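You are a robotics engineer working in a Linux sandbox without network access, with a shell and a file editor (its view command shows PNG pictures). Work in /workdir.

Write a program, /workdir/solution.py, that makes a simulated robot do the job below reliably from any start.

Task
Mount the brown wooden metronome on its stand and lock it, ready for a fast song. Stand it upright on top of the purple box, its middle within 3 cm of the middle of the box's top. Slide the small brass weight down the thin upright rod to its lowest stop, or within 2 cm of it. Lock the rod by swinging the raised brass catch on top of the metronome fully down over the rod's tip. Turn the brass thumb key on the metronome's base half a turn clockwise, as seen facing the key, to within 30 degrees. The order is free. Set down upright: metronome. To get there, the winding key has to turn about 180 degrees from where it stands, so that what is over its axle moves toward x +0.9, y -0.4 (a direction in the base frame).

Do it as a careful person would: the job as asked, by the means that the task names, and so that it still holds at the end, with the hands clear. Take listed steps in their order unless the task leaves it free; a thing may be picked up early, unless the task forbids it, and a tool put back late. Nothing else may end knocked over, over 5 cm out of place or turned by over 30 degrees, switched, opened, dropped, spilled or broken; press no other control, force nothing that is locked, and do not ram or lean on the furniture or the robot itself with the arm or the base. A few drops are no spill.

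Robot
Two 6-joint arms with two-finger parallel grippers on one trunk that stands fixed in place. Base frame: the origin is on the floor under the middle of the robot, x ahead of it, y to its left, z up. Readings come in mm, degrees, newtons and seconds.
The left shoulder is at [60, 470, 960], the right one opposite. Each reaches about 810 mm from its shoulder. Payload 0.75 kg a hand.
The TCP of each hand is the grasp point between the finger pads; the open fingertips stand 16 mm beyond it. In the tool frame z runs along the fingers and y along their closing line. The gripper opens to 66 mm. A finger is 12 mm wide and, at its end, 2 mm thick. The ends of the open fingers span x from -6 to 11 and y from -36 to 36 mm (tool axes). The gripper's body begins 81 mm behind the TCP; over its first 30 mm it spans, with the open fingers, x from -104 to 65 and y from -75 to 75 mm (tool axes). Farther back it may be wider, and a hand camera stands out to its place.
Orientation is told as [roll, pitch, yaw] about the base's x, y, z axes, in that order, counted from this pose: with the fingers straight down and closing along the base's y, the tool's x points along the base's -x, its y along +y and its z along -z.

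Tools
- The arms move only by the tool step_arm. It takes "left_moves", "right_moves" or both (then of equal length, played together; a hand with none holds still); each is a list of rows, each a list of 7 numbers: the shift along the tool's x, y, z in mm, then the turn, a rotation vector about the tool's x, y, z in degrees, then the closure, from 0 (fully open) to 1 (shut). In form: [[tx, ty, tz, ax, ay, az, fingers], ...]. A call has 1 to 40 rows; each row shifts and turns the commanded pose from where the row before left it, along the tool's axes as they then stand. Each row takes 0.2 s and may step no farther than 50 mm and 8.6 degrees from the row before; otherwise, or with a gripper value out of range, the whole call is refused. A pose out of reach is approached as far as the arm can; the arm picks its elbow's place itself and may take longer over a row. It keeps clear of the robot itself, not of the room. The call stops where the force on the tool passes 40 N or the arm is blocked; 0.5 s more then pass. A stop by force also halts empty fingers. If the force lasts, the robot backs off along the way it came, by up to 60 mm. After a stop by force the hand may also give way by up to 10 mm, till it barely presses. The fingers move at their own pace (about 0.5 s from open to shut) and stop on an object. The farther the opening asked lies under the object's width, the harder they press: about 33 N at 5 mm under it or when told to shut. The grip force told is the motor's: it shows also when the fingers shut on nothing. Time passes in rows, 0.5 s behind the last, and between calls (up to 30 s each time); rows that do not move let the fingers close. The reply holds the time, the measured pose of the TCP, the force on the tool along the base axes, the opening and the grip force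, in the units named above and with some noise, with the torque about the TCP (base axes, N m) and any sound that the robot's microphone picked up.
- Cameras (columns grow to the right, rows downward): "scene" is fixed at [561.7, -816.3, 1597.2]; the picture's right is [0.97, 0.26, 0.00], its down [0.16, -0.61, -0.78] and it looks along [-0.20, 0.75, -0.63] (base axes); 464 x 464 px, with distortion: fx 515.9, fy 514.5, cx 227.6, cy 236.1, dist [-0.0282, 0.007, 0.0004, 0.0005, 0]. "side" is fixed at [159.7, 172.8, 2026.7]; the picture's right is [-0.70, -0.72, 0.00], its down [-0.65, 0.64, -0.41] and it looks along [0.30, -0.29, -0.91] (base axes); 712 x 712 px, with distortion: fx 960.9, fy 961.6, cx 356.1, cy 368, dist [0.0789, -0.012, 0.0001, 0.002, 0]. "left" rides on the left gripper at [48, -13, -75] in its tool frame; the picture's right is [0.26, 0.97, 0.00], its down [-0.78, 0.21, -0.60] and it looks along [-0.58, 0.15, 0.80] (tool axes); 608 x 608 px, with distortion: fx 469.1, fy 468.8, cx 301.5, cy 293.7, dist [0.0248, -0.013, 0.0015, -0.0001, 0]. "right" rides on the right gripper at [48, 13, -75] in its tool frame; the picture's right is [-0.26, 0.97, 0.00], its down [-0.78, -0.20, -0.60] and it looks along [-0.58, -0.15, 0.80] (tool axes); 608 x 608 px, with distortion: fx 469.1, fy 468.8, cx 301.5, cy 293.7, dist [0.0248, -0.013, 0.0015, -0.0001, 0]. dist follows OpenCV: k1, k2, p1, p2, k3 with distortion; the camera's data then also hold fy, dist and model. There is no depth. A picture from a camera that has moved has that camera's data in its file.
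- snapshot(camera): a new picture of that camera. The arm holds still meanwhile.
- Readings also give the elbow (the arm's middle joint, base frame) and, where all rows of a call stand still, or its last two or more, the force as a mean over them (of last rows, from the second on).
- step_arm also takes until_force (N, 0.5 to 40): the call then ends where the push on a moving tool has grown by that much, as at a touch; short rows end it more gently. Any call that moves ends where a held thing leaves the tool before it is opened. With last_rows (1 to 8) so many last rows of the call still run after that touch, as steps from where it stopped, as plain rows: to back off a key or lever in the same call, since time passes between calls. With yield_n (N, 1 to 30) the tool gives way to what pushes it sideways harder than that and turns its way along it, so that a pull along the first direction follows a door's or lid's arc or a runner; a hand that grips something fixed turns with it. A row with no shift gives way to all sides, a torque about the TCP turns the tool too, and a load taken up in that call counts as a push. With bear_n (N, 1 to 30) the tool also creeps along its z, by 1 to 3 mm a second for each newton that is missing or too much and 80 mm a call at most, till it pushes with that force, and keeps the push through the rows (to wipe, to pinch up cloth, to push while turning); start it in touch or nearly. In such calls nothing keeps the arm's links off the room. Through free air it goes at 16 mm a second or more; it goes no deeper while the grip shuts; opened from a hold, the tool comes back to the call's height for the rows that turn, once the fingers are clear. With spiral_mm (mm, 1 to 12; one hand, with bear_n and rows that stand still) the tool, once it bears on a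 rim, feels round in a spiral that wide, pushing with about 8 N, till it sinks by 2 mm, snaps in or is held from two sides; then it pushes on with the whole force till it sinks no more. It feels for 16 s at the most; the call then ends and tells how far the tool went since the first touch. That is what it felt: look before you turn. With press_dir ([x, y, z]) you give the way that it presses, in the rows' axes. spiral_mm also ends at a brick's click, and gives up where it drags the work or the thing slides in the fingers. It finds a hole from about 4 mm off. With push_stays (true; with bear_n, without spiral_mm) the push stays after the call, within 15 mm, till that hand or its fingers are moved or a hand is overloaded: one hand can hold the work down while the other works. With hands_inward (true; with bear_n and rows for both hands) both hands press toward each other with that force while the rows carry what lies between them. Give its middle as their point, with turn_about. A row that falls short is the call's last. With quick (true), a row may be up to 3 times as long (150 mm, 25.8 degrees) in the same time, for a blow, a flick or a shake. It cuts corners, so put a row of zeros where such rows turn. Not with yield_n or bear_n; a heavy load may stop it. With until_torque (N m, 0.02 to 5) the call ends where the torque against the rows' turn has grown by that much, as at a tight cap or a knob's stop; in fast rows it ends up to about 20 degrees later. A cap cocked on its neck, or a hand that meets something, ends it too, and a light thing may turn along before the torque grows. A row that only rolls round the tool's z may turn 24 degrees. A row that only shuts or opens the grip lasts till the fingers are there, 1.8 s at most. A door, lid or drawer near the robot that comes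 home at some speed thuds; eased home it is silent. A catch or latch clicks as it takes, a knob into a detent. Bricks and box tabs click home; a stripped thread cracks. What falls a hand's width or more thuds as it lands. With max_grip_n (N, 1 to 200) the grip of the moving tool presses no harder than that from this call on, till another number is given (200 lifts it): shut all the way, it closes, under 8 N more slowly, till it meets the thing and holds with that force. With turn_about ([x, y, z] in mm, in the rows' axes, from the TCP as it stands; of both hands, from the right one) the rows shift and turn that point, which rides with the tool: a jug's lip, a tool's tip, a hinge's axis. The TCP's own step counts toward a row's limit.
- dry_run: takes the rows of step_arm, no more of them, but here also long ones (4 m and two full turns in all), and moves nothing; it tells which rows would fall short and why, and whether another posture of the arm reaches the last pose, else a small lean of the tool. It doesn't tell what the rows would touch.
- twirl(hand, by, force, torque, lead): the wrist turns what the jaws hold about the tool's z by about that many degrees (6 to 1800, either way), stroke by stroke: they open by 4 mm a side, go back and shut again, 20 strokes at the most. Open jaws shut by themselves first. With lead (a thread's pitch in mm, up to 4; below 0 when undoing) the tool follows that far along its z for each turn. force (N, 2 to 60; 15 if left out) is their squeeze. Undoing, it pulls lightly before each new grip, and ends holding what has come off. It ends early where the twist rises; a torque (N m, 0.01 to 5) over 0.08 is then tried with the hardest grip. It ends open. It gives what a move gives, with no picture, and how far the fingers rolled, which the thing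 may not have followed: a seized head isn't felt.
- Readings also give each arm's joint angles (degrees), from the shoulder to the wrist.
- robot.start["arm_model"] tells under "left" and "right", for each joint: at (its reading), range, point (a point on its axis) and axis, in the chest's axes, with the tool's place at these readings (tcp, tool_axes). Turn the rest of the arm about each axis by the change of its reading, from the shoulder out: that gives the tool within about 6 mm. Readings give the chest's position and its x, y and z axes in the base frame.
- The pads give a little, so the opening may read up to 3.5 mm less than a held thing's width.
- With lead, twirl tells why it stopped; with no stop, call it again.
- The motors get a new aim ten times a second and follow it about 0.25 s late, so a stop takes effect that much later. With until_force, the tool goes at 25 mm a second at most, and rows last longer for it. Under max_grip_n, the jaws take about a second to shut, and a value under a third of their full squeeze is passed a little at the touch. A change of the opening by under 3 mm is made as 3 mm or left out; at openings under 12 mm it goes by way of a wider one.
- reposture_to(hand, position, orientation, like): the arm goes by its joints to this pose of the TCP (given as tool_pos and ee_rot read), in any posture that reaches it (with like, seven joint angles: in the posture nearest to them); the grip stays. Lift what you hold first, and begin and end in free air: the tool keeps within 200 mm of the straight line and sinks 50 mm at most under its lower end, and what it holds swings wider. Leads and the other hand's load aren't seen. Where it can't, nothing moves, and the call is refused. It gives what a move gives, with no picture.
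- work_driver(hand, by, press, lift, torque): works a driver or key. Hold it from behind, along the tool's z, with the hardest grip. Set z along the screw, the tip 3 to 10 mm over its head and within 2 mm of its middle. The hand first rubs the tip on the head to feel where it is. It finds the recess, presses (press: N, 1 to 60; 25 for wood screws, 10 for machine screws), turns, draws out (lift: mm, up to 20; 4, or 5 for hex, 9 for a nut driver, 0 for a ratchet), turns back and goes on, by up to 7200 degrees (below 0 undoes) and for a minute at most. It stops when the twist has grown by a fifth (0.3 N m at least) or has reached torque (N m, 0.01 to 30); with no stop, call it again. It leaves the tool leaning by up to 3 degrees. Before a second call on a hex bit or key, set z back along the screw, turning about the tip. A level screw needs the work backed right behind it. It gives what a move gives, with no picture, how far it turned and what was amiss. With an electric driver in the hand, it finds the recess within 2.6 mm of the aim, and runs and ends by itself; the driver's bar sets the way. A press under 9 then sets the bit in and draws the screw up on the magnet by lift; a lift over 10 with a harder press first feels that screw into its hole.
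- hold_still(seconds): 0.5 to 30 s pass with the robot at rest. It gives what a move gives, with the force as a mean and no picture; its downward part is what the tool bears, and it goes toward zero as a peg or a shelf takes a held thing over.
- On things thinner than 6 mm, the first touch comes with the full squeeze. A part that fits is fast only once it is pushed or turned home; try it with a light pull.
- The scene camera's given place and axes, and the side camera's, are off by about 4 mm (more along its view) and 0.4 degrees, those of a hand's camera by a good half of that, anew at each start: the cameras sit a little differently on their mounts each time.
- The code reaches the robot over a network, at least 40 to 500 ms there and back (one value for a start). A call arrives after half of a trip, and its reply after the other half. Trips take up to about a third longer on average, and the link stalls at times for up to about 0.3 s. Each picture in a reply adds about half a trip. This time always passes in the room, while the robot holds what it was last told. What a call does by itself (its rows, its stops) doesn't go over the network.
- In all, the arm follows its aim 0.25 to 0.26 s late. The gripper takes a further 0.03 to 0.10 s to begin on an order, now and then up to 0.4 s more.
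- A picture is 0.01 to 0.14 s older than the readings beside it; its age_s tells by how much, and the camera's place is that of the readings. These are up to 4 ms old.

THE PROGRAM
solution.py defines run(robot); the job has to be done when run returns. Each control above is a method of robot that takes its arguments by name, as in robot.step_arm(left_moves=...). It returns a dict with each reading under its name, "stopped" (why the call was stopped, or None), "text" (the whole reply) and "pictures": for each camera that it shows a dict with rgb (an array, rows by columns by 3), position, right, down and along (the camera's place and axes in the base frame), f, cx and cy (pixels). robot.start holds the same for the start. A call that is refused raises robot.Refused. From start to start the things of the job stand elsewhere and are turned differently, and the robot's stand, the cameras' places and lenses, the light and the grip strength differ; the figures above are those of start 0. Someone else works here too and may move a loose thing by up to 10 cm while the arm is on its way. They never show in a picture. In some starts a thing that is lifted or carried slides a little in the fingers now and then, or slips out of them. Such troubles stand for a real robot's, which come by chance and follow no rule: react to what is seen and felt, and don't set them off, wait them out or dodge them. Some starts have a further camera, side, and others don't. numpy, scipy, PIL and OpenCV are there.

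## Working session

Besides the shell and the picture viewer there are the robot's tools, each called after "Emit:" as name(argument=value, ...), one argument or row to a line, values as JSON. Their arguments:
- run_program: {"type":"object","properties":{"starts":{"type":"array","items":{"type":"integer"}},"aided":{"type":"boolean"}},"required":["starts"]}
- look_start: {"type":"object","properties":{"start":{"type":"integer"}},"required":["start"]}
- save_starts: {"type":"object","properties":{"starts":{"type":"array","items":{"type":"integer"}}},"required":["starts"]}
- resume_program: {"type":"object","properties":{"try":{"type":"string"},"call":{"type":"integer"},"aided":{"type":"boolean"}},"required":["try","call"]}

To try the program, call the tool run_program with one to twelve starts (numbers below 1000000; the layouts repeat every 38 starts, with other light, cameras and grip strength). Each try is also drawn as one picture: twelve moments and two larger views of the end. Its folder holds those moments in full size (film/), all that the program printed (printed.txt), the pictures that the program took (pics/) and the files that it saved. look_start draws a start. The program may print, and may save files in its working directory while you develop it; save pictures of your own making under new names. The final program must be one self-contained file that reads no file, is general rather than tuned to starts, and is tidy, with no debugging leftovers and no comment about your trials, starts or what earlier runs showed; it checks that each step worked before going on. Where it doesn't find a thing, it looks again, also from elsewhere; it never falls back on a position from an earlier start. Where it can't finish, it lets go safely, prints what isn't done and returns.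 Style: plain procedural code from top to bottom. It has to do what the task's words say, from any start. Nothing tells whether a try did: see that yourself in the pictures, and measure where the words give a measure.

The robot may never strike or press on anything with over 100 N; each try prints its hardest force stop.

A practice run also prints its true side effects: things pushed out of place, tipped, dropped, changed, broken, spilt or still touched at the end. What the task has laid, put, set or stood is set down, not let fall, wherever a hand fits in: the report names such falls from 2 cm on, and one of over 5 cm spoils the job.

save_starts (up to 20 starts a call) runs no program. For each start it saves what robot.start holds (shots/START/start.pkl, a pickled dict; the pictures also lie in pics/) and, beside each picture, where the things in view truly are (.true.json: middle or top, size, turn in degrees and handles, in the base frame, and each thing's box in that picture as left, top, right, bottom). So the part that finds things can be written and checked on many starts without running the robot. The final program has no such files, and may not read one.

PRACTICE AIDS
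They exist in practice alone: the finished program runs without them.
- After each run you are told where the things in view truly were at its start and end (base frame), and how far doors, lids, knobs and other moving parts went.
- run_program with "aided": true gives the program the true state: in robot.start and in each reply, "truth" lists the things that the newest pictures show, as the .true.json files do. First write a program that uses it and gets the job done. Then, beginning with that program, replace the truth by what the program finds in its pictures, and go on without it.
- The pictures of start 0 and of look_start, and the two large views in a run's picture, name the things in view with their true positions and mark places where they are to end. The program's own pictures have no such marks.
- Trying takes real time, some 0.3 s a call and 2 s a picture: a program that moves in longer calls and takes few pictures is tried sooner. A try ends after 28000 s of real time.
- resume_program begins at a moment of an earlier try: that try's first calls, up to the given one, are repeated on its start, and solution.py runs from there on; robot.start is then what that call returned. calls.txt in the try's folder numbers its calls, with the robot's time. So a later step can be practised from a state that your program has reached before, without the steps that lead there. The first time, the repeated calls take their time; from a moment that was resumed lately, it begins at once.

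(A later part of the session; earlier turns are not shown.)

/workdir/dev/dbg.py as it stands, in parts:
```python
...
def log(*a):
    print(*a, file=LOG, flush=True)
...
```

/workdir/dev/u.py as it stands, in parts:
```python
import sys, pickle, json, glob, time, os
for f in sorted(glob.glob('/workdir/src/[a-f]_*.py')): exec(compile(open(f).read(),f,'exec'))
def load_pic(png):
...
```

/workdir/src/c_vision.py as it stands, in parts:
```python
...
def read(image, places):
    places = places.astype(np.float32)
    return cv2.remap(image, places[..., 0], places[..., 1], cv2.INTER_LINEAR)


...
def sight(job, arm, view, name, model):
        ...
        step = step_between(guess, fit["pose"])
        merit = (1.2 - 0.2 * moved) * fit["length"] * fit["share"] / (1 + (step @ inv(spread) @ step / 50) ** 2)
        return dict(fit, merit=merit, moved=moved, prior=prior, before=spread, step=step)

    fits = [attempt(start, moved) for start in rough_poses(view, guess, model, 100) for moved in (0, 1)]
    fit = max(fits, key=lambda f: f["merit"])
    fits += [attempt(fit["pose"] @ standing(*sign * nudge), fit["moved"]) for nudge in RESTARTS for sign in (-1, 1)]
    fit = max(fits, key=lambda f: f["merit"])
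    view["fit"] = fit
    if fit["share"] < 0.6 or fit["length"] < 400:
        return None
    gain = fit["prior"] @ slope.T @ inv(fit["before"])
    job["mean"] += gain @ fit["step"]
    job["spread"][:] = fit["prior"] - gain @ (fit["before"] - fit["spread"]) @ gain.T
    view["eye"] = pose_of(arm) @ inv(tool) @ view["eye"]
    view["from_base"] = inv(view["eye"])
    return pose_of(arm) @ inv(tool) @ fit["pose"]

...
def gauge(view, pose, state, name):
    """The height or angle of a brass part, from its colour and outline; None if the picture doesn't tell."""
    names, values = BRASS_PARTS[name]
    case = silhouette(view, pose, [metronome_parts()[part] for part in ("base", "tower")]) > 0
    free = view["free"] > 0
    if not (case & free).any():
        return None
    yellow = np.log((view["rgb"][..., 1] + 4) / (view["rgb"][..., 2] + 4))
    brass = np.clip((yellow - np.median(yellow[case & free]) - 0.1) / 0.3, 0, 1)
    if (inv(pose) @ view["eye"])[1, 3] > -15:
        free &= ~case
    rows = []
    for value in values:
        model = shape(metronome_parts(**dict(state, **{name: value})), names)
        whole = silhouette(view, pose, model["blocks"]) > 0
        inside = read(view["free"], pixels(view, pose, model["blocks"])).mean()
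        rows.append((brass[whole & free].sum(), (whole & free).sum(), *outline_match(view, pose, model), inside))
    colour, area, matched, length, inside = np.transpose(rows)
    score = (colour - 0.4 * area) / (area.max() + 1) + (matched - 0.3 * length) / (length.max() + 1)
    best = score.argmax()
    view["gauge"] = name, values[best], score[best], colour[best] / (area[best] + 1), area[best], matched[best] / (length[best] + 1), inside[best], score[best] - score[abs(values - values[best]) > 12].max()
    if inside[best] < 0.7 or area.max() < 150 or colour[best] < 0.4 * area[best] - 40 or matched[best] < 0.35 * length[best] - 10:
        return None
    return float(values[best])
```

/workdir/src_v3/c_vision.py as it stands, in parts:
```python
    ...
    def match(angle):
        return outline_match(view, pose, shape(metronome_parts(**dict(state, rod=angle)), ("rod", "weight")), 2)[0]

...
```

```bash
cd /workdir && cat src/e_steps.py src/f_run.py; cat dev/dbg.py
```

```text
# ---------------------------------------------------------------- finding the things

WORK_AREA = [(x, y) for x in (330, 550) for y in (-220, 0, 220)]
BOX_AREA = [(x, y) for x in (420, 660) for y in (-280, -60, 160, 380)]
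CASE_PARTS = "base", "tower", "scale", "key", "catch"


def new_job(robot):
    job = {"robot": robot, "mean": np.zeros(len(FIRST_SPREAD)), "spread": FIRST_SPREAD.copy(), "arms": {},
           "parts": {"weight": 153.0, "catch": 80.0, "key": 0.0}, "key goal": None, "inspected": False, "failures": [],
           "cameras": [name for name in ("scene", "side") if name in robot.start["pictures"]]}
    for hand in HANDS:
        picture, pose = robot.start["pictures"][hand], read_pose(hand, robot.start)
        arm = {"robot": robot, "hand": hand, "aim": pose, "aim_known": False, "closure": 0.0, "loaded": False, "clicks": 0,
               "side": np.zeros(6), "trail": np.zeros((2, 6)), "offsets": job["mean"][SLOTS[hand]],
               "told mount": inv(pose) @ camera_pose(picture)}
        take_reading(arm, robot.start)
        arm["home"], arm["camera"] = arm["read"].copy(), fit_mount(picture, arm["told mount"])
        job["arms"][hand] = arm
    return job


def fixed_views(job):
    """New pictures from the fixed cameras, with the arms left out."""
    views = []
    for name in job["cameras"]:
        picture = job["robot"].snapshot(camera=name)["pictures"][name]
        views.append(prepared(picture, camera_pose(picture)))
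        for arm in job["arms"].values():
            ignore_arm(views[-1], arm)
    return views


def find_box(views, metronome, places, slop=0.2):
    """The box's likeliest pose, leaving out what the metronome covers."""
    views = [dict(view, free=view["free"].copy(), maps={}) for view in views]
    for view in views if metronome is not None else ():
        ignore(view, metronome, metronome_parts().values(), 3)
    return search_table(views, shape(box_parts()), purple, TABLE_Z, places, range(0, 180, 15), 150, slop)


def find_both(job, views, slop):
    """The likeliest poses of the metronome, on the table or on the box, and of the box."""
    model, yaws = shape(metronome_parts(**job["parts"]), CASE_PARTS), range(0, 360, 15)
    box = find_box(views, None, BOX_AREA, slop)
    metronome = search_table(views, model, wooden, TABLE_Z, WORK_AREA + BOX_AREA, yaws, 150, slop)
    raised = search_table(views, model, wooden, TABLE_Z + BOX_SIZE[2], [box["pose"][:2, 3]], yaws, 70, slop)
    if raised["score"] > metronome["score"] - 0.05 and level_distance(raised["pose"], box["pose"]) < 90:
        metronome = raised
    return {"metronome": metronome, "box": find_box(views, metronome["pose"], BOX_AREA, slop)}


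def compare(job, views, metronome):
    """Check the believed places in each fixed camera's picture; tells whether the box has stayed where it was."""
    model, box = shape(metronome_parts(**job["parts"]), CASE_PARTS), place_of(job, "box")
    fits = [find_box([view], metronome, [box[:2, 3]]) for view in views]
    best = max(fits, key=lambda fit: fit["score"])
    agreed = [fit["score"] for camera, fit in zip(job["cameras"], fits) if confirm(job, camera, "box", fit)]
    moved = best["score"] > max([0.45] + agreed) + 0.17
    if moved:
        believe(job, "box", best["pose"], 15, 5)
    for camera, view, fit in zip(job["cameras"], views, fits):
        if moved:
            confirm(job, camera, "box", fit)
        confirm(job, camera, "metronome", search_table([view], model, wooden, metronome[2, 3], [metronome[:2, 3]],
                                                       yaw_of(metronome) + np.array([-6, 0, 6]), 45))
    return not moved


def survey(job):
    """Find both things with the fixed cameras; failing that, move the arms and look from the hands as well."""
    missing = {"metronome", "box"}
    for azimuth in (None, 25, 65):
        for hand, arm in job["arms"].items() if azimuth else ():
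            pose = shift(290, -270 * MIRROR[hand], 1290) @ aimed(azimuth * MIRROR[hand], 70)
            travel(arm, ease(hand, [pose] * 3)[1], [])
        fixed = fixed_views(job)
        for hand in (None,) + HANDS * bool(azimuth):
            views = [hand_view(job["arms"][hand])] if hand else fixed
            for name, found in find_both(job, views, 2 if hand else 0.2).items():
                if name in missing and found["score"] > 0.55:
                    missing.remove(name)
                    believe(job, name, found["pose"], 30, 6)
            if not missing:
                compare(job, fixed, place_of(job, "metronome"))
                return True
    print("Not found:", ", ".join(sorted(missing)))
    return False


# ---------------------------------------------------------------- steps

def surroundings(job, hand):
    return obstacles_for(hand, place_of(job, "metronome"), place_of(job, "box"))


def park(job, hand):
    arm = job["arms"][hand]
    return abs(joints_of(arm) - arm["home"]).max() < 8 or travel(arm, arm["home"], surroundings(job, hand))


def look(job, arm, *names):
    """The metronome's pose in a new picture from the hand; None unless the named parts can be read too."""
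    view, parts = hand_view(arm), job["parts"]
    met = sight(job, arm, view, "metronome", shape(metronome_parts(**parts)))
    for name in names if met is not None else ():
        value = gauge(view, met, parts, name)
        if value is None:
            return None
        parts[name] += wrap(value - parts[name], 180) if name == "key" else value - parts[name]
    return met


def approach(job, step, far=(), near=()):
    """Look from the step's far place, then from its near one until two looks agree; returns the metronome's pose."""
    arm, way = job["arms"][step["hand"]], step["way"]
    if not all(park(job, hand) for hand in HANDS if hand != step["hand"]):
        return None
    if not travel(arm, step["joints"], surroundings(job, step["hand"])):
        return None
    met = look(job, arm, *far)
    stops = way[:2]
    for _ in range(3):
        if met is None or not glide(arm, [met @ pose for pose in stops], 15):
            return None
        expected = inv(pose_of(arm)) @ place_of(job, "metronome")
        met, stops = look(job, arm, *near), way[1:2]
        if met is not None and agree(expected, inv(pose_of(arm)) @ met):
            return met
    return None


def agree(a, b):
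    middle = shift(0, 0, 150)
    change = step_between(a @ middle, b @ middle)
    return norm(change[:3]) < 6 and norm(change[3:]) < 3


def withdraw(job, arm, stops):
    """Draw the hand back through these poses and open it."""
    doubt(job, "metronome", 3, 2)
    return glide(arm, stops, 10, free=False) and set_gap(arm, 66)


def catch_is_down(job):
    return job["parts"]["catch"] < 10


def weight_is_down(job):
    return job["parts"]["weight"] < WEIGHT_LOWEST + 9


def key_is_turned(job):
    return job["key goal"] is not None and job["parts"]["key"] > job["key goal"] - 16


def is_mounted(job):
    metronome = place_of(job, "metronome")
    return is_raised(metronome) and level_distance(metronome, place_of(job, "box")) < 18


def close_catch(job, step):
    arm, way = job["arms"][step["hand"]], step["way"]
    met = approach(job, step, near=["catch"])
    if met is None:
        return False
    if not catch_is_down(job):
        clicks = arm["clicks"]
        if set_gap(arm, 5) and glide(arm, [met @ way[2]]) and settle(arm, met @ way[3]):
            press(arm, [met @ pose for pose in way[4:]], 4)
        above = shift(0, 0, (met @ way[2] - pose_of(arm))[2, 3] - 25) @ pose_of(arm)
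        if not withdraw(job, arm, [above, met @ shift(0, 0, -25) @ way[2], met @ way[1]]):
            return False
        job["parts"]["catch"] = 0.0 if arm["clicks"] > clicks else 27.0
        met = look(job, arm) if catch_is_down(job) else look(job, arm, "catch")
    return met is not None and glide(arm, [met @ way[0]], 15) and catch_is_down(job)


def lower_weight(job, step):
    """Push the weight down unless it is there already; this also inspects the catch."""
    arm, way = job["arms"][step["hand"]], step["way"]
    met = approach(job, step, far=["weight"], near=["catch"])
    if met is None:
        return False
    if weight_is_down(job) or not catch_is_down(job):
        job["inspected"] = True
        return glide(arm, [met @ way[0]], 15)
    if set_gap(arm, 12) and settle(arm, met @ way[2]) and glide(arm, [met @ way[3]], 6):
        press(arm, [met @ way[4]], 6)
    above = shift(0, 0, 12) @ pose_of(arm)
    if not withdraw(job, arm, [above, met @ shift(0, -50, 12) @ inv(met) @ above, met @ way[0]]):
        return False
    job["inspected"] = look(job, arm, "weight", "catch") is not None
    return job["inspected"] and weight_is_down(job)


def turn_key(job, step):
    arm, parts = job["arms"][step["hand"]], job["parts"]
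    met = approach(job, step, near=["key"])
    if met is None:
        return False
    if job["key goal"] is None:
        job["key goal"] = parts["key"] + 180
    start = angle = parts["key"]
    job["inspected"] = False
    if set_gap(arm, 22) and settle(arm, met @ key_pose(-100, start)) and press(arm, [met @ key_pose(-71, start)], 6) \
            and set_gap(arm, 0) and 2 < arm["gap"] < 9:
        joints, roll = joints_of(arm), np.eye(6)[5] * MIRROR[step["hand"]]
        follow(arm, [joints + a * roll for a in np.linspace(0, job["key goal"] - start, 29)[1:]], False, 2)
        angle = start + (joints_of(arm) - joints) @ roll
    parts["key"] = angle
    if not set_gap(arm, 22) or not withdraw(job, arm, [met @ key_pose(-165, angle)]):
        return False
    return look(job, arm, "key") is not None and key_is_turned(job)


# ---------------------------------------------------------------- carrying
# A grip holds the tool's pose in the metronome's frame as it was taken, and how far that has slid down since.

def holds(arm):
    return arm["gap"] > 25


def held_at(grip):
    return shift(0, 0, grip["slide"]) @ grip["taken"]


def hanging(arm, grip):
    return pose_of(arm) @ inv(held_at(grip))


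def slide_mark(arm, taken):
    """A measure that grows as the tower slides down: by the opening on its tapered sides, else by its top's edge."""
    if abs(taken[0, 1]) > 0.7:
        return -arm["gap"] / TOWER_TAPER
    view, x = hand_view(arm), math.copysign(14.6, taken[0, 3] - 100 * taken[0, 2])
    rim = np.linspace((x, -8, 220.3), (x, 33, 220.3), 8)
    for slide in range(50, -8, -1):
        pose = pose_of(arm) @ inv(taken) @ shift(0, 0, -slide)
        if np.median(nearest_edges(view, pose, np.stack([rim[:-1], rim[1:]], 1), 5)[2]) > 0.75:
            return slide
    return None


def still_held(arm, grip):
    """Tells whether the metronome is in the fingers, and notes how far it has slid."""
    mark = slide_mark(arm, grip["taken"]) if holds(arm) else None
    if mark is not None and grip["mark"] is not None:
        grip["slide"] = max(0, mark - grip["mark"])
    return holds(arm)


def rise(arm, grip, pose):
    """Lift the held metronome until it hangs about as high as this pose."""
    for extra in (0, 6, 12):
        if (pose - hanging(arm, grip))[2, 3] < 6:
            return True
        lifted = glide(arm, [shift(0, 0, extra) @ pose @ held_at(grip)], 8, free=False, tries=2)
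        if not still_held(arm, grip) or not lifted or grip["slide"] > grip["allowed"]:
            return False
    return (pose - hanging(arm, grip))[2, 3] < 10


def set_down(arm, grip, place):
    """Lower the held metronome past the height at which it should stand; tells whether something bears it."""
    pose, depth = place @ held_at(grip), 8
    for _ in range(7):
        before = pose_of(arm)
        unhindered = press(arm, [shift(0, 0, -depth) @ pose], 5)
        height = (pose_of(arm) - pose)[2, 3]
        if not holds(arm) or height < -12:
            return False
        if unhindered and depth > 8 and (before - pose_of(arm))[2, 3] < 2.5:
            break
        depth += 8 * unhindered
    if height > 45:
        return False
    arm["loaded"] = False
    press(arm, [shift(0, 0, -2) @ pose_of(arm)], 6)
    return True


def bring(job, arm, grip, goal):
    """Carry the metronome to above a place: off its footing, low across the table, then in one go over the box."""
    here = hanging(arm, grip)
    if level_distance(here, goal) < 6 and abs(wrap(yaw_of(here) - yaw_of(goal))) < 10:
        return True
    way = carry_way(here, goal, place_of(job, "box"))
    first = way[0].copy()
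    first[2, 3] = min(first[2, 3], max(here[2, 3], TABLE_Z) + 25)
    low = len(list(itertools.takewhile(lambda pose: pose[2, 3] <= TABLE_Z + 20, way)))
    if not rise(arm, grip, first):
        return False
    for leg in filter(None, (way[1:low], way[low:])):
        moved = glide(arm, [pose @ held_at(grip) for pose in leg], 25, 5, tries=2)
        if not still_held(arm, grip) or not moved or grip["slide"] > grip["allowed"]:
            return False
    return True


def deliver(job, arm, grip, goal):
    """Bring the metronome to above a place, look where it and the box now are, and make up for the difference."""
    for looked in (False, True):
        box = place_of(job, "box")
        if is_raised(goal):
            goal = standing(*box[:2, 3], goal[2, 3], yaw_of(goal))
        elif room_between(goal, box) < 8:
            return None
        if not bring(job, arm, grip, goal):
            return None
        if not looked:
            here = hanging(arm, grip)
            believe_held(job, arm, held_at(grip), here[2, 3])
            compare(job, fixed_views(job), here)
    return goal


def footing(metronome, box, start):
    """Where the hanging metronome would stand if it were lowered; None over the edge of the box."""
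    if level_distance(metronome, start) < 12:
        return start
    if room_between(metronome, box) > 12:
        return standing(*metronome[:2, 3], TABLE_Z, yaw_of(metronome))
    if level_distance(metronome, box) < 22:
        return standing(*metronome[:2, 3], TABLE_Z + BOX_SIZE[2], yaw_of(metronome))
    return None


def convey(job, arm, start, goal):
    """Take the gripped metronome to its goal, or after trouble to the first safe place; tells whether it stands."""
    grip = {"taken": inv(start) @ pose_of(arm), "slide": 0, "allowed": 10}
    grip["mark"] = slide_mark(arm, grip["taken"])
    for aim in (goal, goal, start, goal, start):
        place = deliver(job, arm, grip, aim)
        if place is None:
            place = footing(hanging(arm, grip), place_of(job, "box"), start)
        if holds(arm) and place is not None and set_down(arm, grip, place):
            believe_held(job, arm, held_at(grip), place[2, 3])
            return True
        if not holds(arm):
            print("The metronome slipped from the hand.")
            return False
        grip["allowed"] = math.inf
    here = hanging(arm, grip)
    set_down(arm, grip, standing(*here[:2, 3], TABLE_Z, yaw_of(here)))
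    return False


def carry(job, step):
    arm, way = job["arms"][step["hand"]], step["way"]
    met = approach(job, step)
    if met is None:
        return False
    if not compare(job, fixed_views(job), met):
        return glide(arm, [met @ way[0]], 15)
    job["inspected"], stands = False, False
    if settle(arm, met @ way[2]) and press(arm, [met @ way[3]], 8) and set_gap(arm, 0) and 40 < arm["gap"] < 60:
        arm["loaded"], trail = True, arm["trail"].copy()
        stands = convey(job, arm, met, step["goal"])
        arm["loaded"], arm["trail"] = False, trail
    place = place_of(job, "metronome") if stands else pose_of(arm) @ inv(way[3])
    if not set_gap(arm, 66) or not withdraw(job, arm, [place @ pose for pose in way[2::-1]]) or not stands:
        return False
    met = look(job, arm)
    if met is None:
        return False
    compare(job, fixed_views(job), met)
    return is_mounted(job) if is_raised(step["goal"]) else level_distance(met, step["goal"]) < 40


STEPS = {"catch": close_catch, "carry": carry, "weight": lower_weight, "key": turn_key}


# ---------------------------------------------------------------- the job

def left_to_do(job):
    done = {"catch": catch_is_down(job), "carry": is_mounted(job), "weight": weight_is_down(job) and job["inspected"],
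            "key": key_is_turned(job)}
    return [kind for kind in done if not done[kind]]


def run(robot):
    job = new_job(robot)
    found = survey(job)
    for _ in range(24):
        if not found or not left_to_do(job) or len(job["failures"]) > 7:
            break
        key_turn = job["parts"]["key"], job["key goal"] or job["parts"]["key"] + 180
        steps = plan(place_of(job, "metronome"), place_of(job, "box"), left_to_do(job), key_turn, job["failures"])
        if not steps:
            print("Neither arm can reach what is left to do.")
            break
        if not STEPS[steps[0]["kind"]](job, steps[0]):
            print("The", steps[0]["kind"], "step did not work; looking again.")
            job["failures"].append(steps[0]["name"])
            for hand in HANDS:
                park(job, hand)
            found = survey(job)
    for hand in HANDS:
        park(job, hand)
    print("Not done: " + ", ".join(left_to_do(job)) if left_to_do(job) else "Done.")


# ---- development helpers
import pickle, traceback
LOG = open("log.txt", "w")
np.set_printoptions(suppress=True, linewidth=200)
def log(*a):
    print(*a, file=LOG, flush=True)
LAST = {}
def spy(robot):
    step, snap, repo = robot.step_arm, robot.snapshot, robot.reposture_to
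    def note(r):
        for t in r.get("truth") or []:
            LAST[t["name"]] = t
        LAST["n"] = LAST.get("n", 0) + 1
    def step_arm(**k):
        r = step(**k); note(r)
        h = "left" if "left_moves" in k else "right"
        extra = " ".join(l for l in r["text"].split("\n") if any(w in l for w in ("sound", "click", "thud", "heard")))[:80]
        log(f"  #{LAST['n']} t={r['time']} {h[0]} {len(k[h + '_moves'])}r f={np.round(r[h + '_ft_force']).astype(int)} gap={r[h + '_finger_gap']} z={r[h + '_tool_pos'][2]:.0f} q={np.delete(np.round(r[h + '_joint angles']).astype(int), 2)}", state(), ("STOP " + r["stopped"][:90]) if r["stopped"] else "", extra)
        return r
    def snapshot(**k):
        r = snap(**k); note(r)
        log(f"  #{LAST['n']} snap {k['camera']}")
        return r
    def reposture_to(**k):
        r = repo(**k); note(r)
        return r
    note(robot.start); LAST["n"] = 0
    robot.step_arm, robot.snapshot, robot.reposture_to = step_arm, snapshot, reposture_to
def state():
    m = LAST.get("metronome")
    if not m: return ""
    return f"| M {np.array(m['centre'], int)} y{m['yaw']:.0f} t{m['tilt']} B {np.array(LAST['pedal box']['centre'][:2], int)} " + " ".join(f"{n[0]}={LAST[k]['now']}" for n, k in (("w", "metronome weight"), ("c", "metronome catch"), ("k", "winding key"), ("p", "metronome pendulum")) if k in LAST)
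def tru(name):
    t = LAST[name]
    return standing(t["centre"][0], t["centre"][1], t["foot_top_z"][0], t["yaw"])
def save_overlay(view, pose, model):
    im = np.ascontiguousarray((255 * (np.clip(view["rgb"], 0, 255)[:, :, ::-1] / 255.) ** .6).astype(np.uint8))
    if pose is not None:
        for a, b in (pixels(view, pose, edge_pieces(view, pose, model, 6)) * 16).round().astype(int):
            cv2.line(im, tuple(map(int, a)), tuple(map(int, b)), (0, 255, 0), 1, cv2.LINE_AA, 4)
    cv2.imwrite(f"fit_{LAST.get('n', 0):03d}.jpg", im)
SIGHTS, BOXES = [], []
_sight, _gauge, _plan, _find_box, _find_both, _set_down, _run = sight, gauge, plan, find_box, find_both, set_down, run
def sight(job, arm, view, name, model):
    before = inv(pose_of(arm)) @ place_of(job, name)
    rec = dict(n=LAST.get("n"), hand=arm["hand"], name=name, gap=arm["gap"], parts=dict(job["parts"]), read=arm["read"].copy(), mean=job["mean"].copy(), spread=job["spread"].copy(), mount=arm["camera"]["mount"], truth=dict(LAST), gauged=[])
    pose = _sight(job, arm, view, name, model)
    rec.update(pose=pose, eye=view["eye"]); SIGHTS.append(rec); pickle.dump(SIGHTS, open("sights.pkl", "wb"))
    fit = view["fit"]
    save_overlay(view, pose if pose is not None else fit["pose"], model)
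    o = shift(0, 0, 150)
    log(f"sight #{LAST['n']} {fit['share']:.2f}/{fit['length']:.0f}{' moved' * fit['moved']}", *(["FAILED"] if pose is None else ["change", step_between(before @ o, inv(pose_of(arm)) @ pose @ o).round(1), "off", arm["offsets"].round(1), "at", job["mean"][SLOTS[name]].round(0)]))
    return pose
def gauge(view, pose, st, name):
    v = _gauge(view, pose, st, name)
    SIGHTS[-1]["gauged"].append(name); pickle.dump(SIGHTS, open("sights.pkl", "wb"))
    t = LAST.get({"weight": "metronome weight", "catch": "metronome catch", "key": "winding key"}[name])
    log("gauge", name, v, "true", t and t["now"] + 108 * (name == "weight"), np.round(view.get("gauge", (0, 0))[1:], 2))
    return v
def describe(st):
    return f"{st['kind']}:{st['hand'][0]}{st['name'][2]}@{st['name'][3]:.0f}" + (f"->{'box' if is_raised(st['goal']) else 'tab'}{st['goal'][:2,3].round()}{yaw_of(st['goal']):.0f}" if "goal" in st else "") + f"({st['score']:.1f})"
def plan(*a):
    steps = _plan(*a)
    log("PLAN", steps and " ".join(map(describe, steps)), state())
    return steps
def find_box(views, metronome, places, slop=0.2):
    f = _find_box(views, metronome, places, slop)
    return f
_compare, _confirm, _send = compare, confirm, send
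NOTES, MOVES = [], []
def confirm(job, camera, name, found):
    ok = _confirm(job, camera, name, found)
    NOTES.append(f"{camera[:2]}{name[0].upper()}{found['score']:.2f}{'' if ok else '!'}")
    return ok
def compare(job, views, metronome):
    BOXES.append(dict(n=LAST["n"], metronome=metronome, place=place_of(job, "box")[:2, 3], free=[np.packbits(v["free"]) for v in views], truth=dict(LAST))); pickle.dump(BOXES, open("boxes.pkl", "wb"))
    ok = _compare(job, views, metronome)
    err = [(job["mean"][SLOTS[n]][:2] - LAST[k]["centre"][:2]).round() for n, k in (("box", "pedal box"), ("metronome", "metronome")) if k in LAST]
    log(f"compare #{LAST['n']}", "" if ok else "MOVED", *NOTES, "err", *err, "cams", job["mean"][20:].round()); NOTES.clear()
    return ok
def send(arm, poses):
    before = arm["read"].copy()
    ok = _send(arm, poses)
    r, h = arm["reading"], arm["hand"]
    MOVES.append(dict(n=LAST["n"], hand=h, ok=ok, known=arm["aim_known"], aim=arm["aim"].copy(), read=arm["read"].copy(), before=before, side=arm["side"].copy(), load=5.0 * arm["loaded"], gap=arm["gap"], trail=arm["trail"].copy(),
                      force=r[h + "_ft_force"], torque=r[h + "_torque"], stopped=r["stopped"], poses=np.array(poses), offsets=arm["offsets"].copy(), who=[f.name for f in traceback.extract_stack()[-6:-1]], truth=LAST.get("metronome")))
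    pickle.dump(MOVES, open("moves.pkl", "wb"))
    return ok
def find_both(job, views, slop):
    f = _find_both(job, views, slop)
    log("SURVEY", slop, *(f"{n} {v['score']:.2f} {v['pose'][:3, 3].round()} {yaw_of(v['pose']):.0f}" for n, v in f.items()), state())
    return f
def set_down(arm, grip, place):
    ok = _set_down(arm, grip, place)
    log("set_down", ok, "dz", round((hanging(arm, grip) - place)[2, 3], 1))
    return ok
_still_held = still_held
def still_held(arm, grip):
    ok = _still_held(arm, grip)
    m = LAST.get("metronome")
    log("held", ok, "slide", round(grip["slide"], 1), "mark", grip["mark"] and round(grip["mark"]), "zerr", m and round(hanging(arm, grip)[2, 3] - m["foot_top_z"][0], 1), "room", round(room_between(hanging(arm, grip), tru("pedal box"))) if m else "")
    return ok
def run(robot):
    spy(robot)
    try:
        _run(robot)
    except Exception:
        log(traceback.format_exc()); raise
    log("END", state())
```

```bash
cd /workdir && cat dev/sm.py; cat dev/lg.sh; python dev/sm.py '022*' | cut -c1-220 | head -120
```

```text
import sys,glob,re,numpy as np,os
for d in sorted(glob.glob('/workdir/runs/'+sys.argv[1]),key=lambda d:(d.split('_')[0],int(d.split('start')[-1]))):
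    L=open(d+'/log.txt').read().split('\n'); ev=[]; pm=pb=None; n=sl=0; held=was=False
    for l in L:
        m=re.match(r'\s+#(\d+)',l)
        if m: n=m[1]
        m=re.search(r'M \[(.*?)\] y(\S+) t(\S+) B \[(.*?)\]',l)
        g=re.search(r'gap=(\S+)',l)
        if g: was=held; held=25<float(g[1])<60
        if m:
            M=np.array(m[1].split(),int); B=np.array(m[4].split(),int)
            if pm is not None and not held and not was and np.abs(M-pm).max()>6: ev.append(f'#{n}M{M-pm}')
            if pb is not None and np.abs(B-pb).max()>5: ev.append(f'#{n}B{B-pb}')
            pm,pb=M,B
        if 'STOP' in l: ev.append(f'#{n}'+('left' if 'left the' in l else 'stop'))
        if 'thud' in l: ev.append(f'#{n}thud')
        if 'FAILED' in l: ev.append(f'#{n}sight'+l.split()[2])
        if l.startswith('gauge') and 'None' in l.split()[2]: ev.append(f'#{n}g:'+l.split()[1])
        if 'MOVED' in l: ev.append(f'#{n}MOVED')
        if l.startswith('set_down') and (abs(float(l.split()[-1]))>5 or 'False' in l): ev.append(f'#{n}dz'+l.split()[-1]+'F'*('False' in l))
        if l.startswith('held') and (abs(float(l.split()[3])-sl)>4 or 'False' in l or 'mark None' in l): sl=float(l.split()[3]); ev.append(f'#{n}sl'+l.split()[3]+'F'*('False' in l)+'N'*('mark None' in l))
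        if l.startswith('set_down'): sl=0
        if l.startswith('SURVEY') and n: ev.append('S')
        if 'Error' in l: ev.append(l[:60])
    e=[l for l in L if l.startswith('END')]; end=''
    if e and pm is not None: end=f"off {np.linalg.norm(pm[:2]-pb):.0f} z{pm[2]} "+re.search(r' t\d+',e[0])[0]+e[0][e[0].index(' w='):]
    print(os.path.basename(d).replace('start',''),f'L{int(d.split("start")[-1])%38}',n,end,'|',re.sub(r'\s+',' ',' '.join(ev[:22])))
#!/bin/bash
# lg.sh run start from to : compact log
sed -n "${3:-1},${4:-999}p" /workdir/runs/$1_start$2/log.txt | grep -v " snap " | sed -e 's/ w=.*c=/ c=/; s/ k=-\?0.0//; s/\[ */[/g; s/  */ /g; s/\.\]/]/g; s/\. / /g; s/ off \[[^]]*\]//; s/STOP stopped in row \([0-9]*\)[^:]*: the \([a-z]*\).*/STOP\1 \2/; s/ t=[0-9.]*//' | cut -c1-${W:-150}
022_131 L17 98 off 9 z1057  t0 w=-0.0 c=-0.0 k=180.0 p=0.4 | S #29left #29sl38.9 S
022_134 L20 73 off 4 z1057  t0 w=-0.0 c=-0.0 k=179.1 p=0.4 | S
022_135 L21 71 off 6 z1057  t0 w=-0.0 c=-0.0 k=175.0 p=0.4 | S
022_136 L22 95 off 13 z1057  t0 w=-0.0 c=-0.0 k=178.9 p=0.4 | S
022_137 L23 94 off 1 z1057  t0 w=-0.0 c=-0.0 k=179.5 p=0.4 | S
022_138 L24 75 off 9 z1057  t0 w=-0.0 c=-0.0 k=179.8 p=0.4 | S
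022_140 L26 71 off 2 z1057  t0 w=-0.0 c=-0.0 k=180.0 p=0.4 | S
022_143 L29 104 off 7 z1057  t0 w=-0.0 c=-0.0 k=179.4 p=0.4 | S #71g:catch S
022_144 L30 112 off 6 z1057  t0 w=-0.0 c=-0.0 k=178.7 p=0.4 | S #33left #33sl0F #34M[-25 -8 -2] #35M[-50 87 -41] S
022_145 L31 118 off 3 z1057  t0 w=-0.0 c=-0.0 k=179.9 p=0.4 | S
022_146 L32 110 off 10 z1057  t0 w=-0.0 c=-0.0 k=179.6 p=0.4 | S #27left #27sl0F S #50dz10.6 #100M[ 7 -1 0]
022_148 L34 67 off 2 z1057  t0 w=-0.0 c=-0.0 k=180.0 p=0.4 | S
```

```bash
cd /workdir && W=190 dev/lg.sh 022 143 | sed -n '75,135p'; echo; W=190 dev/lg.sh 022 144 | sed -n '25,70p'
```

```text
sight #71 0.86/2466 change [-0.7 -1 -0.3 -0.1 0.2 0.1] at [503 212 945 -148]
gauge catch None true 0.0 [0 0.29 0.38 3503 0.69 1 0.26]
 #72 l 17r f=[2 -1 -9] gap=66.0 z=1153 q=[3 -20 92 -7 106 -2] | M [504 218 1057] y-148 t0 B [502 219] c=-0.0 p=0.1 
SURVEY 0.2 metronome 0.74 [504 222 945] -148 box 0.77 [501 223 880] 61 | M [504 218 1057] y-148 t0 B [502 219] c=-0.0 p=0.1
compare #74 scB0.48! siB0.90 scM0.82 siM0.86 err [-1 -4] [0 -5] cams [-6 -13 0 8]
PLAN weight:l20@0(0.9) key:l0@0(0.9) | M [504 218 1057] y-148 t0 B [502 219] c=-0.0 p=0.1
 #75 l 20r f=[4 0 7] gap=66.0 z=1069 q=[-4 -14 125 71 58 -104] | M [504 218 1057] y-148 t0 B [502 219] c=-0.0 p=0.1 
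sight #76 0.87/2211 change [2.3 1.3 0.2 -0.1 0.1 -0.1] at [504 212 945 -148]
gauge weight 154.0 true 152.8 [154 0.71 0.77 1810 0.76 1 0.72]
 #77 l 7r f=[-14 3 -4] gap=66.0 z=1096 q=[8 -9 116 70 48 -96] | M [504 218 1057] y-148 t0 B [502 219] c=-0.0 p=0.1 
sight #78 0.86/2326 change [0.4 -1 0.3 -0 0.1 -0.1] at [504 212 945 -148]
gauge catch 0.0 true 0.0 [0 0.37 0.53 3609 0.63 1 0.25]
 #79 l 2r f=[-8 1 -1] gap=11.8 z=1097 q=[8 -9 115 70 48 -96] | M [504 218 1057] y-148 t0 B [502 219] c=-0.0 p=0.1 
 #80 l 4r f=[-11 4 -4] gap=11.8 z=1109 q=[12 -6 110 68 44 -91] | M [504 218 1057] y-148 t0 B [502 219] c=-0.0 p=0.1 
 #81 l 4r f=[-14 5 -4] gap=11.8 z=1108 q=[14 -4 108 68 43 -91] | M [504 218 1057] y-148 t0 B [502 219] c=-0.0 p=0.1 
 #82 l 12r f=[4 0 13] gap=11.8 z=1055 q=[14 -1 116 82 41 -108] | M [504 218 1057] y-148 t0 B [502 219] c=-0.0 p=0.3 
 #83 l 16r f=[14 -1 0] gap=11.8 z=1069 q=[-4 -14 125 71 58 -104] | M [504 218 1057] y-148 t0 B [502 219] c=-0.0 p=-0.2 
 #84 l 2r f=[10 0 0] gap=66.0 z=1068 q=[-4 -15 126 71 58 -104] | M [504 218 1057] y-148 t0 B [502 219] c=-0.0 p=-0.2 
sight #85 0.82/2161 change [0.3 0.2 0.3 -0 0 -0.8] at [504 212 945 -149]
gauge weight 108.0 true 108.0 [108 0.81 0.82 2137 0.71 1 0.84]
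gauge catch 0.0 true 0.0 [0 0.37 0.46 1640 0.7 1 0.26]
PLAN key:l0@0(0.9) | M [504 218 1057] y-148 t0 B [502 219] c=-0.0 p=-0.2
 #86 l 40r f=[3 -1 6] gap=66.0 z=969 q=[-12 9 148 -81 -85 112] | M [504 218 1057] y-148 t0 B [502 219] c=-0.0 p=-0.2 
sight #87 0.89/1528 change [-1.4 -0.6 0.5 0.1 -0 0.2] at [504 212 945 -149]
 #88 l 5r f=[-11 2 5] gap=66.0 z=970 q=[-2 10 144 -72 -81 113] | M [504 218 1057] y-148 t0 B [502 219] c=-0.0 p=-0.2 
sight #89 0.85/1435 change [-0.8 -0.6 1.1 0.2 -0 -0 ] at [504 212 945 -149]
gauge key 0.0 true 0.0 [0 0.49 0.59 2260 0.67 1 0.2 ]
 #90 l 2r f=[-10 0 6] gap=21.8 z=969 q=[-2 11 144 -72 -80 113] | M [504 218 1057] y-148 t0 B [502 219] c=-0.0 p=-0.2 
 #91 l 5r f=[-12 3 5] gap=21.8 z=970 q=[6 13 140 -65 -76 112] | M [504 218 1057] y-148 t0 B [502 219] c=-0.0 p=-0.2 
 #92 l 6r f=[-11 4 4] gap=21.8 z=970 q=[10 15 136 -62 -74 113] | M [504 218 1057] y-148 t0 B [502 219] c=-0.0 p=-0.2 
 #93 l 2r f=[-12 2 8] gap=5.0 z=970 q=[10 15 136 -62 -74 113] | M [504 218 1058] y-148 t0 B [502 219] c=-0.0 p=-0.2 
 #94 l 29r f=[-9 1 3] gap=5.0 z=970 q=[11 15 135 -62 -74 -67] | M [508 217 1058] y-149 t0 B [502 219] c=-0.0 k=179.3 p=0.4 
 #95 l 2r f=[-2 1 4] gap=22.1 z=970 q=[11 15 135 -62 -74 -67] | M [509 217 1057] y-149 t0 B [502 219] c=-0.0 k=179.4 p=0.4 
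 #96 l 11r f=[11 -1 -10] gap=22.1 z=968 q=[-7 10 146 -77 -83 -68] | M [509 217 1057] y-149 t0 B [502 219] c=-0.0 k=179.4 p=0.4 
 #97 l 2r f=[10 0 -11] gap=66.0 z=969 q=[-7 10 146 -78 -84 -67] | M [509 217 1057] y-149 t0 B [502 219] c=-0.0 k=179.4 p=0.4 
sight #98 0.87/1496 change [-2.5 2.1 0.1 -0 0.1 1.1] at [507 211 945 -148]
gauge key 0.0 true 179.4 [0 0.49 0.57 1771 0.66 1 0.21]
PLAN weight:l20@0(0.9) | M [509 217 1057] y-149 t0 B [502 219] c=-0.0 k=179.4 p=0.4
 #99 l 27r f=[1 -1 -9] gap=66.0 z=1068 q=[-4 -14 125 71 58 -104] | M [509 217 1057] y-149 t0 B [502 219] c=-0.0 k=179.4 p=0.4 
sight #100 0.79/1982 change [-0.8 1.6 -0.2 -0 0.3 0.3] at [507 211 945 -148]
gauge weight 108.0 true 108.0 [108 0.73 0.84 2056 0.61 1 0.73]
 #101 l 7r f=[-10 4 -1] gap=66.0 z=1094 q=[8 -9 116 71 47 -96] | M [509 217 1057] y-149 t0 B [502 219] c=-0.0 k=179.4 p=0.4 
sight #102 0.82/2288 change [-0.9 -0.9 0.2 -0.1 0.2 0.4] at [508 211 945 -147]
gauge catch 0.0 true 0.0 [0 0.38 0.56 3633 0.61 1 0.34]
 #103 l 6r f=[15 -2 1] gap=66.0 z=1069 q=[-3 -14 126 72 56 -104] | M [509 217 1057] y-149 t0 B [502 219] c=-0.0 k=179.4 p=0.4 
 #104 l 20r f=[2 2 -9] gap=66.0 z=1153 q=[3 -19 92 -7 107 -2] | M [509 217 1057] y-149 t0 B [502 219] c=-0.0 k=179.4 p=0.4 
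END | M [509 217 1057] y-149 t0 B [502 219] c=-0.0 k=179.4 p=0.4

 #25 l 5r f=[-10 12 -2] gap=66.0 z=1078 q=[46 8 109 -59 -31 49] | M [388 -33 993] y-67 t0 B [548 168] c=-0.0 p=0.0 
 #26 l 6r f=[-10 15 0] gap=66.0 z=1076 q=[48 14 100 -61 -28 52] | M [389 -35 994] y-67 t1 B [548 168] c=-0.0 p=0.4 
 #27 l 2r f=[-4 9 1] gap=55.4 z=1076 q=[48 14 100 -61 -28 52] | M [387 -37 993] y-68 t1 B [548 168] c=-0.0 p=0.4 
 #29 l 4r f=[2 0 -15] gap=55.4 z=1098 q=[48 13 99 -67 -27 59] | M [387 -37 1016] y-68 t1 B [548 168] c=-0.0 p=0.4 
held True slide 0 mark 2 zerr -0.2 room 146
 #31 l 3r f=[-1 -1 -5] gap=55.4 z=1098 q=[41 13 99 -76 -35 64] | M [418 1 1016] y-70 t1 B [548 168] c=-0.0 p=0.4 
held True slide 0 mark 2 zerr 1.0 room 97
 #33 l 13r f=[3 -1 1] gap=5.3 z=1160 q=[25 13 84 -98 -53 88] | M [485 83 1036] y-76 t10 B [549 169] c=80.0 p=2.0 STOP8 held
held False slide 0 mark 2 zerr 53.1 room -5
 #34 l 2r f=[-6 1 -4] gap=66.0 z=1157 q=[25 13 85 -99 -53 88] | M [460 75 1034] y-80 t8 B [549 169] c=80.0 p=1.9 
 #35 l 19r f=[17 -4 0] gap=66.0 z=1107 q=[5 2 110 -95 -71 69] | M [410 162 993] y-71 t0 B [549 169] c=79.2 p=-1.3 
 #36 l 2r f=[14 -4 0] gap=66.0 z=1107 q=[5 2 110 -95 -71 69] | M [410 162 993] y-71 t0 B [549 169] c=79.2 p=-1.3 
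 #38 l 31r f=[-1 1 -11] gap=66.0 z=1161 q=[1 -19 90 -1 108 0] | M [410 162 993] y-71 t0 B [549 169] c=79.2 p=-1.3 
SURVEY 0.2 metronome 0.85 [408 165 880] -71 box 0.87 [547 173 880] 49 | M [410 162 993] y-71 t0 B [549 169] c=79.2 p=-1.3
compare #40 scB0.66 siB0.94 scM0.77 siM0.87 err [1 6] [-1 2] cams [0 1 -1 -0]
PLAN carry:l30@0->box[550 175]-86(1.0) weight:l30@0(1.0) key:l0@0(1.0) | M [410 162 993] y-71 t0 B [549 169] c=79.2 p=-1.3
 #41 l 20r f=[-2 16 -3] gap=66.0 z=1056 q=[85 13 93 -59 91 112] | M [410 162 993] y-71 t0 B [549 169] c=79.2 p=-1.3 
sight #42 0.70/1841 change [-2.8 -1.4 -13.5 -1.8 3 -2.3] at [412 165 880 -73]
 #43 l 9r f=[0 -5 -5] gap=66.0 z=1067 q=[74 10 95 -60 82 101] | M [410 162 993] y-71 t0 B [549 169] c=79.2 p=-1.3 
sight #44 0.67/1949 moved change [1 -7.9 -3.3 -0.2 0 -3.7] at [404 162 880 -76]
 #45 l 2r f=[4 -17 2] gap=66.0 z=1063 q=[75 7 100 -61 79 101] | M [410 162 993] y-71 t0 B [549 169] c=79.2 p=-1.3 
sight #46 0.66/1826 change [-0.7 1.3 -1.8 -0.2 0.3 -0.1] at [405 162 880 -76]
compare #48 scB0.66 siB0.94 scM0.78 siM0.86 err [2 5] [-3 2] cams [-0 2 -3 -0]
 #49 l 5r f=[-5 8 -7] gap=66.0 z=1072 q=[70 6 98 -61 75 97] | M [410 162 993] y-71 t0 B [549 169] c=79.2 p=-1.3 
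 #50 l 5r f=[-9 14 -4] gap=66.0 z=1070 q=[65 8 97 -62 72 95] | M [410 162 993] y-71 t0 B [549 169] c=79.2 p=-1.3 
 #51 l 2r f=[-7 13 0] gap=49.7 z=1070 q=[65 8 96 -62 72 95] | M [411 159 994] y-71 t1 B [549 169] c=79.3 p=-0.5 
 #52 l 5r f=[1 0 -14] gap=49.5 z=1098 q=[65 7 93 -60 74 90] | M [407 158 1020] y-71 t5 B [549 169] c=79.3 p=-0.5 
held True slide 0.5 mark -115 zerr 2.8 room 14
 #53 l 11r f=[-17 15 -14] gap=49.5 z=1165 q=[46 16 68 -49 58 59] | M [552 167 1085] y-81 t5 B [549 169] c=79.4 p=0.0 
held True slide 0.5 mark -115 zerr 3.2 room -126
compare #55 scB0.89 siB0.50! scM0.62 siM0.17! err [2 6] [1 6] cams [0 2 -2 -0]
 #56 l 8r f=[12 -14 6] gap=49.5 z=1141 q=[46 15 75 -52 54 65] | M [551 169 1061] y-81 t5 B [549 169] c=79.5 p=0.1 
 #57 l 5r f=[5 -8 17] gap=49.5 z=1138 q=[46 15 76 -54 53 66] | M [554 167 1059] y-82 t3 B [549 169] c=79.5 p=0.1 
 #58 l 2r f=[4 -8 13] gap=49.5 z=1139 q=[46 15 76 -54 53 67] | M [555 167 1060] y-81 t3 B [549 169] c=79.5 p=0.1 
set_down True dz 0.0
 #59 l 2r f=[0 0 5] gap=66.0 z=1132 q=[46 15 76 -54 53 67] | M [549 166 1057] y-81 t0 B [549 169] c=79.5 p=0.1 
 #60 l 16r f=[11 -15 3] gap=66.0 z=1112 q=[62 2 97 -60 63 83] | M [549 166 1057] y-81 t0 B [549 169] c=79.5 p=0.1 
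 #61 l 2r f=[10 -14 4] gap=66.0 z=1112 q=[62 2 97 -60 63 83] | M [549 166 1057] y-81 t0 B [549 169] c=79.5 p=0.1 
sight #62 0.81/2236 change [-0.3 -5 2.1 0.3 0.6 4.7] at [553 173 945 -81]
compare #64 scB0.84 siB0.91 scM0.77 siM0.86 err [1 6] [3 7] cams [1 2 -2 -1]
PLAN weight:l30@0(1.0) key:l0@0(0.8) | M [549 166 1057] y-81 t0 B [549 169] c=79.5 p=0.1
 #65 l 2r f=[-6 16 -6] gap=66.0 z=1112 q=[64 6 91 -60 70 85] | M [549 166 1057] y-81 t0 B [549 169] c=79.5 p=0.1 
sight #66 0.82/2230 change [-1 0.2 1.4 0.1 0.4 0.3] at [552 173 945 -81]
gauge weight 146.0 true 145.6 [146 0.86 0.82 1721 0.87 1 0.88]
 #67 l 7r f=[-11 14 -5] gap=66.0 z=1123 q=[56 10 84 -58 65 77] | M [549 166 1057] y-81 t0 B [549 169] c=79.5 p=0.1 
sight #68 0.81/2326 change [-1.2 -0.3 0.8 0 0.4 0.2] at [552 173 945 -81]
```

```bash
cd /workdir && cat > dev/gs.py <<'EOF'
import glob,re,numpy as np
rows=[]
for f in sorted(glob.glob('/workdir/runs/*/log.txt')):
    run=int(f.split('/')[-2].split('_')[0])
    if run<10: continue
    for l in open(f):
        m=re.match(r'gauge (\w+) (\S+) true (\S+) \[(.*)\]',l)
        if m and m[3]!='None':
            v=np.array(m[4].split(),float)
            if len(v)==7: rows.append((f.split('/')[-2],m[1],m[2],float(m[3]),v))
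print(len(rows))
for name in ('catch','weight','key'):
    R=[r for r in rows if r[1]==name]
    err=np.array([ (r[4][0]-r[3]+90)%180-90 if name=='key' else r[4][0]-r[3] for r in R])
    col=np.array([r[4][2] for r in R]); mt=np.array([r[4][4] for r in R])
    print(name,len(R),'err pct',np.percentile(abs(err),[50,90,99,100]).round(1),'colour',np.percentile(col,[0,1,5,20,50]).round(2),'match',np.percentile(mt,[0,1,5,20,50]).round(2))
    for r,e in zip(R,err):
        if r[2]=='None' or abs(e)>(9 if name!='weight' else 4) or r[4][2]<0.42: print('   ',r[0],r[2],r[3],r[4])
EOF
python dev/gs.py | cut -c1-170 | head -70
```

```text
475
catch 219 err pct [ 0.  4.  8. 16.] colour [0.38 0.4  0.48 0.59 0.67] match [0.51 0.54 0.56 0.63 0.68]
    012_start66 64.0 80.0 [6.400e+01 6.800e-01 7.800e-01 4.797e+03 6.000e-01 1.000e+00 1.200e-01]
    016_start103 0.0 0.0 [0.000e+00 3.000e-01 3.800e-01 1.645e+03 7.100e-01 1.000e+00 1.800e-01]
    017_start121 68.0 80.0 [6.800e+01 5.800e-01 6.900e-01 2.758e+03 6.400e-01 1.000e+00 6.000e-02]
    022_start138 0.0 0.0 [0.000e+00 2.600e-01 4.000e-01 3.508e+03 6.300e-01 1.000e+00 2.100e-01]
    022_start143 None 0.0 [0.000e+00 2.900e-01 3.800e-01 3.503e+03 6.900e-01 1.000e+00 2.600e-01]
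weight 154 err pct [0.  1.9 2.8 3.3] colour [0.69 0.7  0.73 0.77 0.8 ] match [0.34 0.44 0.56 0.66 0.73]
key 102 err pct [0.1 4.9 5.  5.1] colour [0.41 0.44 0.49 0.56 0.6 ] match [0.46 0.49 0.52 0.57 0.64]
    022_start135 -5.0 175.0 [-5.000e+00  3.600e-01  4.100e-01  1.576e+03  7.600e-01  1.000e+00
  2.900e-01]
```

```bash
cd /workdir && cp -r src src_v4 && python - <<'EOF'
import re
def sub(f,a,b):
    s=open('src/'+f).read()
    assert s.count(a)==1,(f,a,s.count(a))
    open('src/'+f,'w').write(s.replace(a,b))
s=open('src/c_vision.py').read()
s=re.sub(r'    view\["gauge"\] = .*\n','',s); s=s.replace('    view["fit"] = fit\n','')
open('src/c_vision.py','w').write(s)
sub('c_vision.py','''    if inside[best] < 0.7 or area.max() < 150 or colour[best] < 0.4 * area[best] - 40 or matched[best] < 0.35 * length[best] - 10:
        return None
    return float(values[best])
''','''    in_view = inside[best] >= 0.7 and area.max() >= 150
    alike = colour[best] >= 0.3 * area[best] - 40 and matched[best] >= 0.35 * length[best] - 10
    return float(values[best]) if in_view and alike else None
''')
EOF
cat > mk.sh <<'EOF'
#!/bin/bash
cd /workdir
python - "$@" <<'PY'
import glob,re,sys
s=''.join(open(f).read() for f in sorted(glob.glob('src/[a-f]_*.py')))
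s=re.sub(r'\n{4,}','\n\n\n',s)
s=re.sub(r'(?<=[^\n])\n\n(# -{20})',r'\n\n\n\1',s)
if sys.argv[1:]:
    a='    in_view = inside[best]'
    s=s.replace(a,'    view["gauge"] = name, values[best], score[best], colour[best] / (area[best] + 1), area[best], matched[best] / (length[best] + 1), inside[best], score[best] - score[abs(values - values[best]) > 12].max()\n'+a)
    a='    if fit["share"] < 0.6 or fit["length"] < 400:'
    s=s.replace(a,'    view["fit"] = fit\n'+a)
    s+=''.join(open(f).read() for f in sys.argv[1:])
open('solution.py','w').write(s)
PY
python -m py_compile solution.py; python -m pyflakes solution.py 2>/dev/null; true
EOF
./mk.sh; awk 'length>120{print FILENAME": "FNR": "length": "$0}' src/*.py; python - <<'EOF'
import re,ast
s=open('/workdir/solution.py').read()
t=ast.parse(s)
names=[n.name for n in t.body if isinstance(n,ast.FunctionDef)]
for n in t.body:
    if isinstance(n,ast.Assign):
        names+= [x.id for tt in n.targets for x in ast.walk(tt) if isinstance(x,ast.Name)]
print([ (n,len(re.findall(r'\b'+n+r'\b',s))) for n in names if len(re.findall(r'\b'+n+r'\b',s))<2])
for f in ast.walk(t):
    if isinstance(f,ast.FunctionDef):
        used={x.id for x in ast.walk(f) if isinstance(x,ast.Name) and isinstance(x.ctx,ast.Load)}
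        st={x.id for x in ast.walk(f) if isinstance(x,ast.Name) and isinstance(x.ctx,ast.Store)}|{a.arg for a in f.args.args}
        if st-used-{'_'}: print(f.name,st-used)
EOF
```

```text
src/b_motion.py: 185: 129:                                                     orientation=reading[hand + "_ee_rot"], like=reading[hand + "_joint angles"]))
src/c_vision.py: 120: 127:     sizes = (np.r_[radii, np.full(7, 45)] + 10) * view["focal"][0] / np.maximum(carried(view["from_base"], centres)[:, 2], 100)
src/c_vision.py: 226: 124:             w = clear * seen / length / (noise * (1 + ((distance - slope @ step) / (0.3 * reach * noise ** 0.5)) ** 2)) ** 2
src/d_plan.py: 33: 132:     return [around(distance, z, pitch, azimuth) for distance, z in ((155, 110 + 1.8 * pitch), (95, 195 + 0.7 * pitch), (70, 274))] \
src/d_plan.py: 43: 121:     return [key_pose(y, start) for y in (-185, -140, -71)] + [key_pose(-71, a) for a in np.linspace(start, end, 7)[1:]] \
src/d_plan.py: 179: 130:                 heapq.heappush(queue, (cost + cost_of(weighed) - cost_of(last), next(order), place, left, steps[:-1] + [weighed]))
src/d_plan.py: 190: 145:                 moves += [(dict(grips[end["name"]], score=min(grips[end["name"]]["score"], end["score"]), start=here, goal=there, weighed=False),
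src/e_steps.py: 16: 123:         arm = {"robot": robot, "hand": hand, "aim": pose, "aim_known": False, "closure": 0.0, "loaded": False, "clicks": 0,
[('run', 1)]
```

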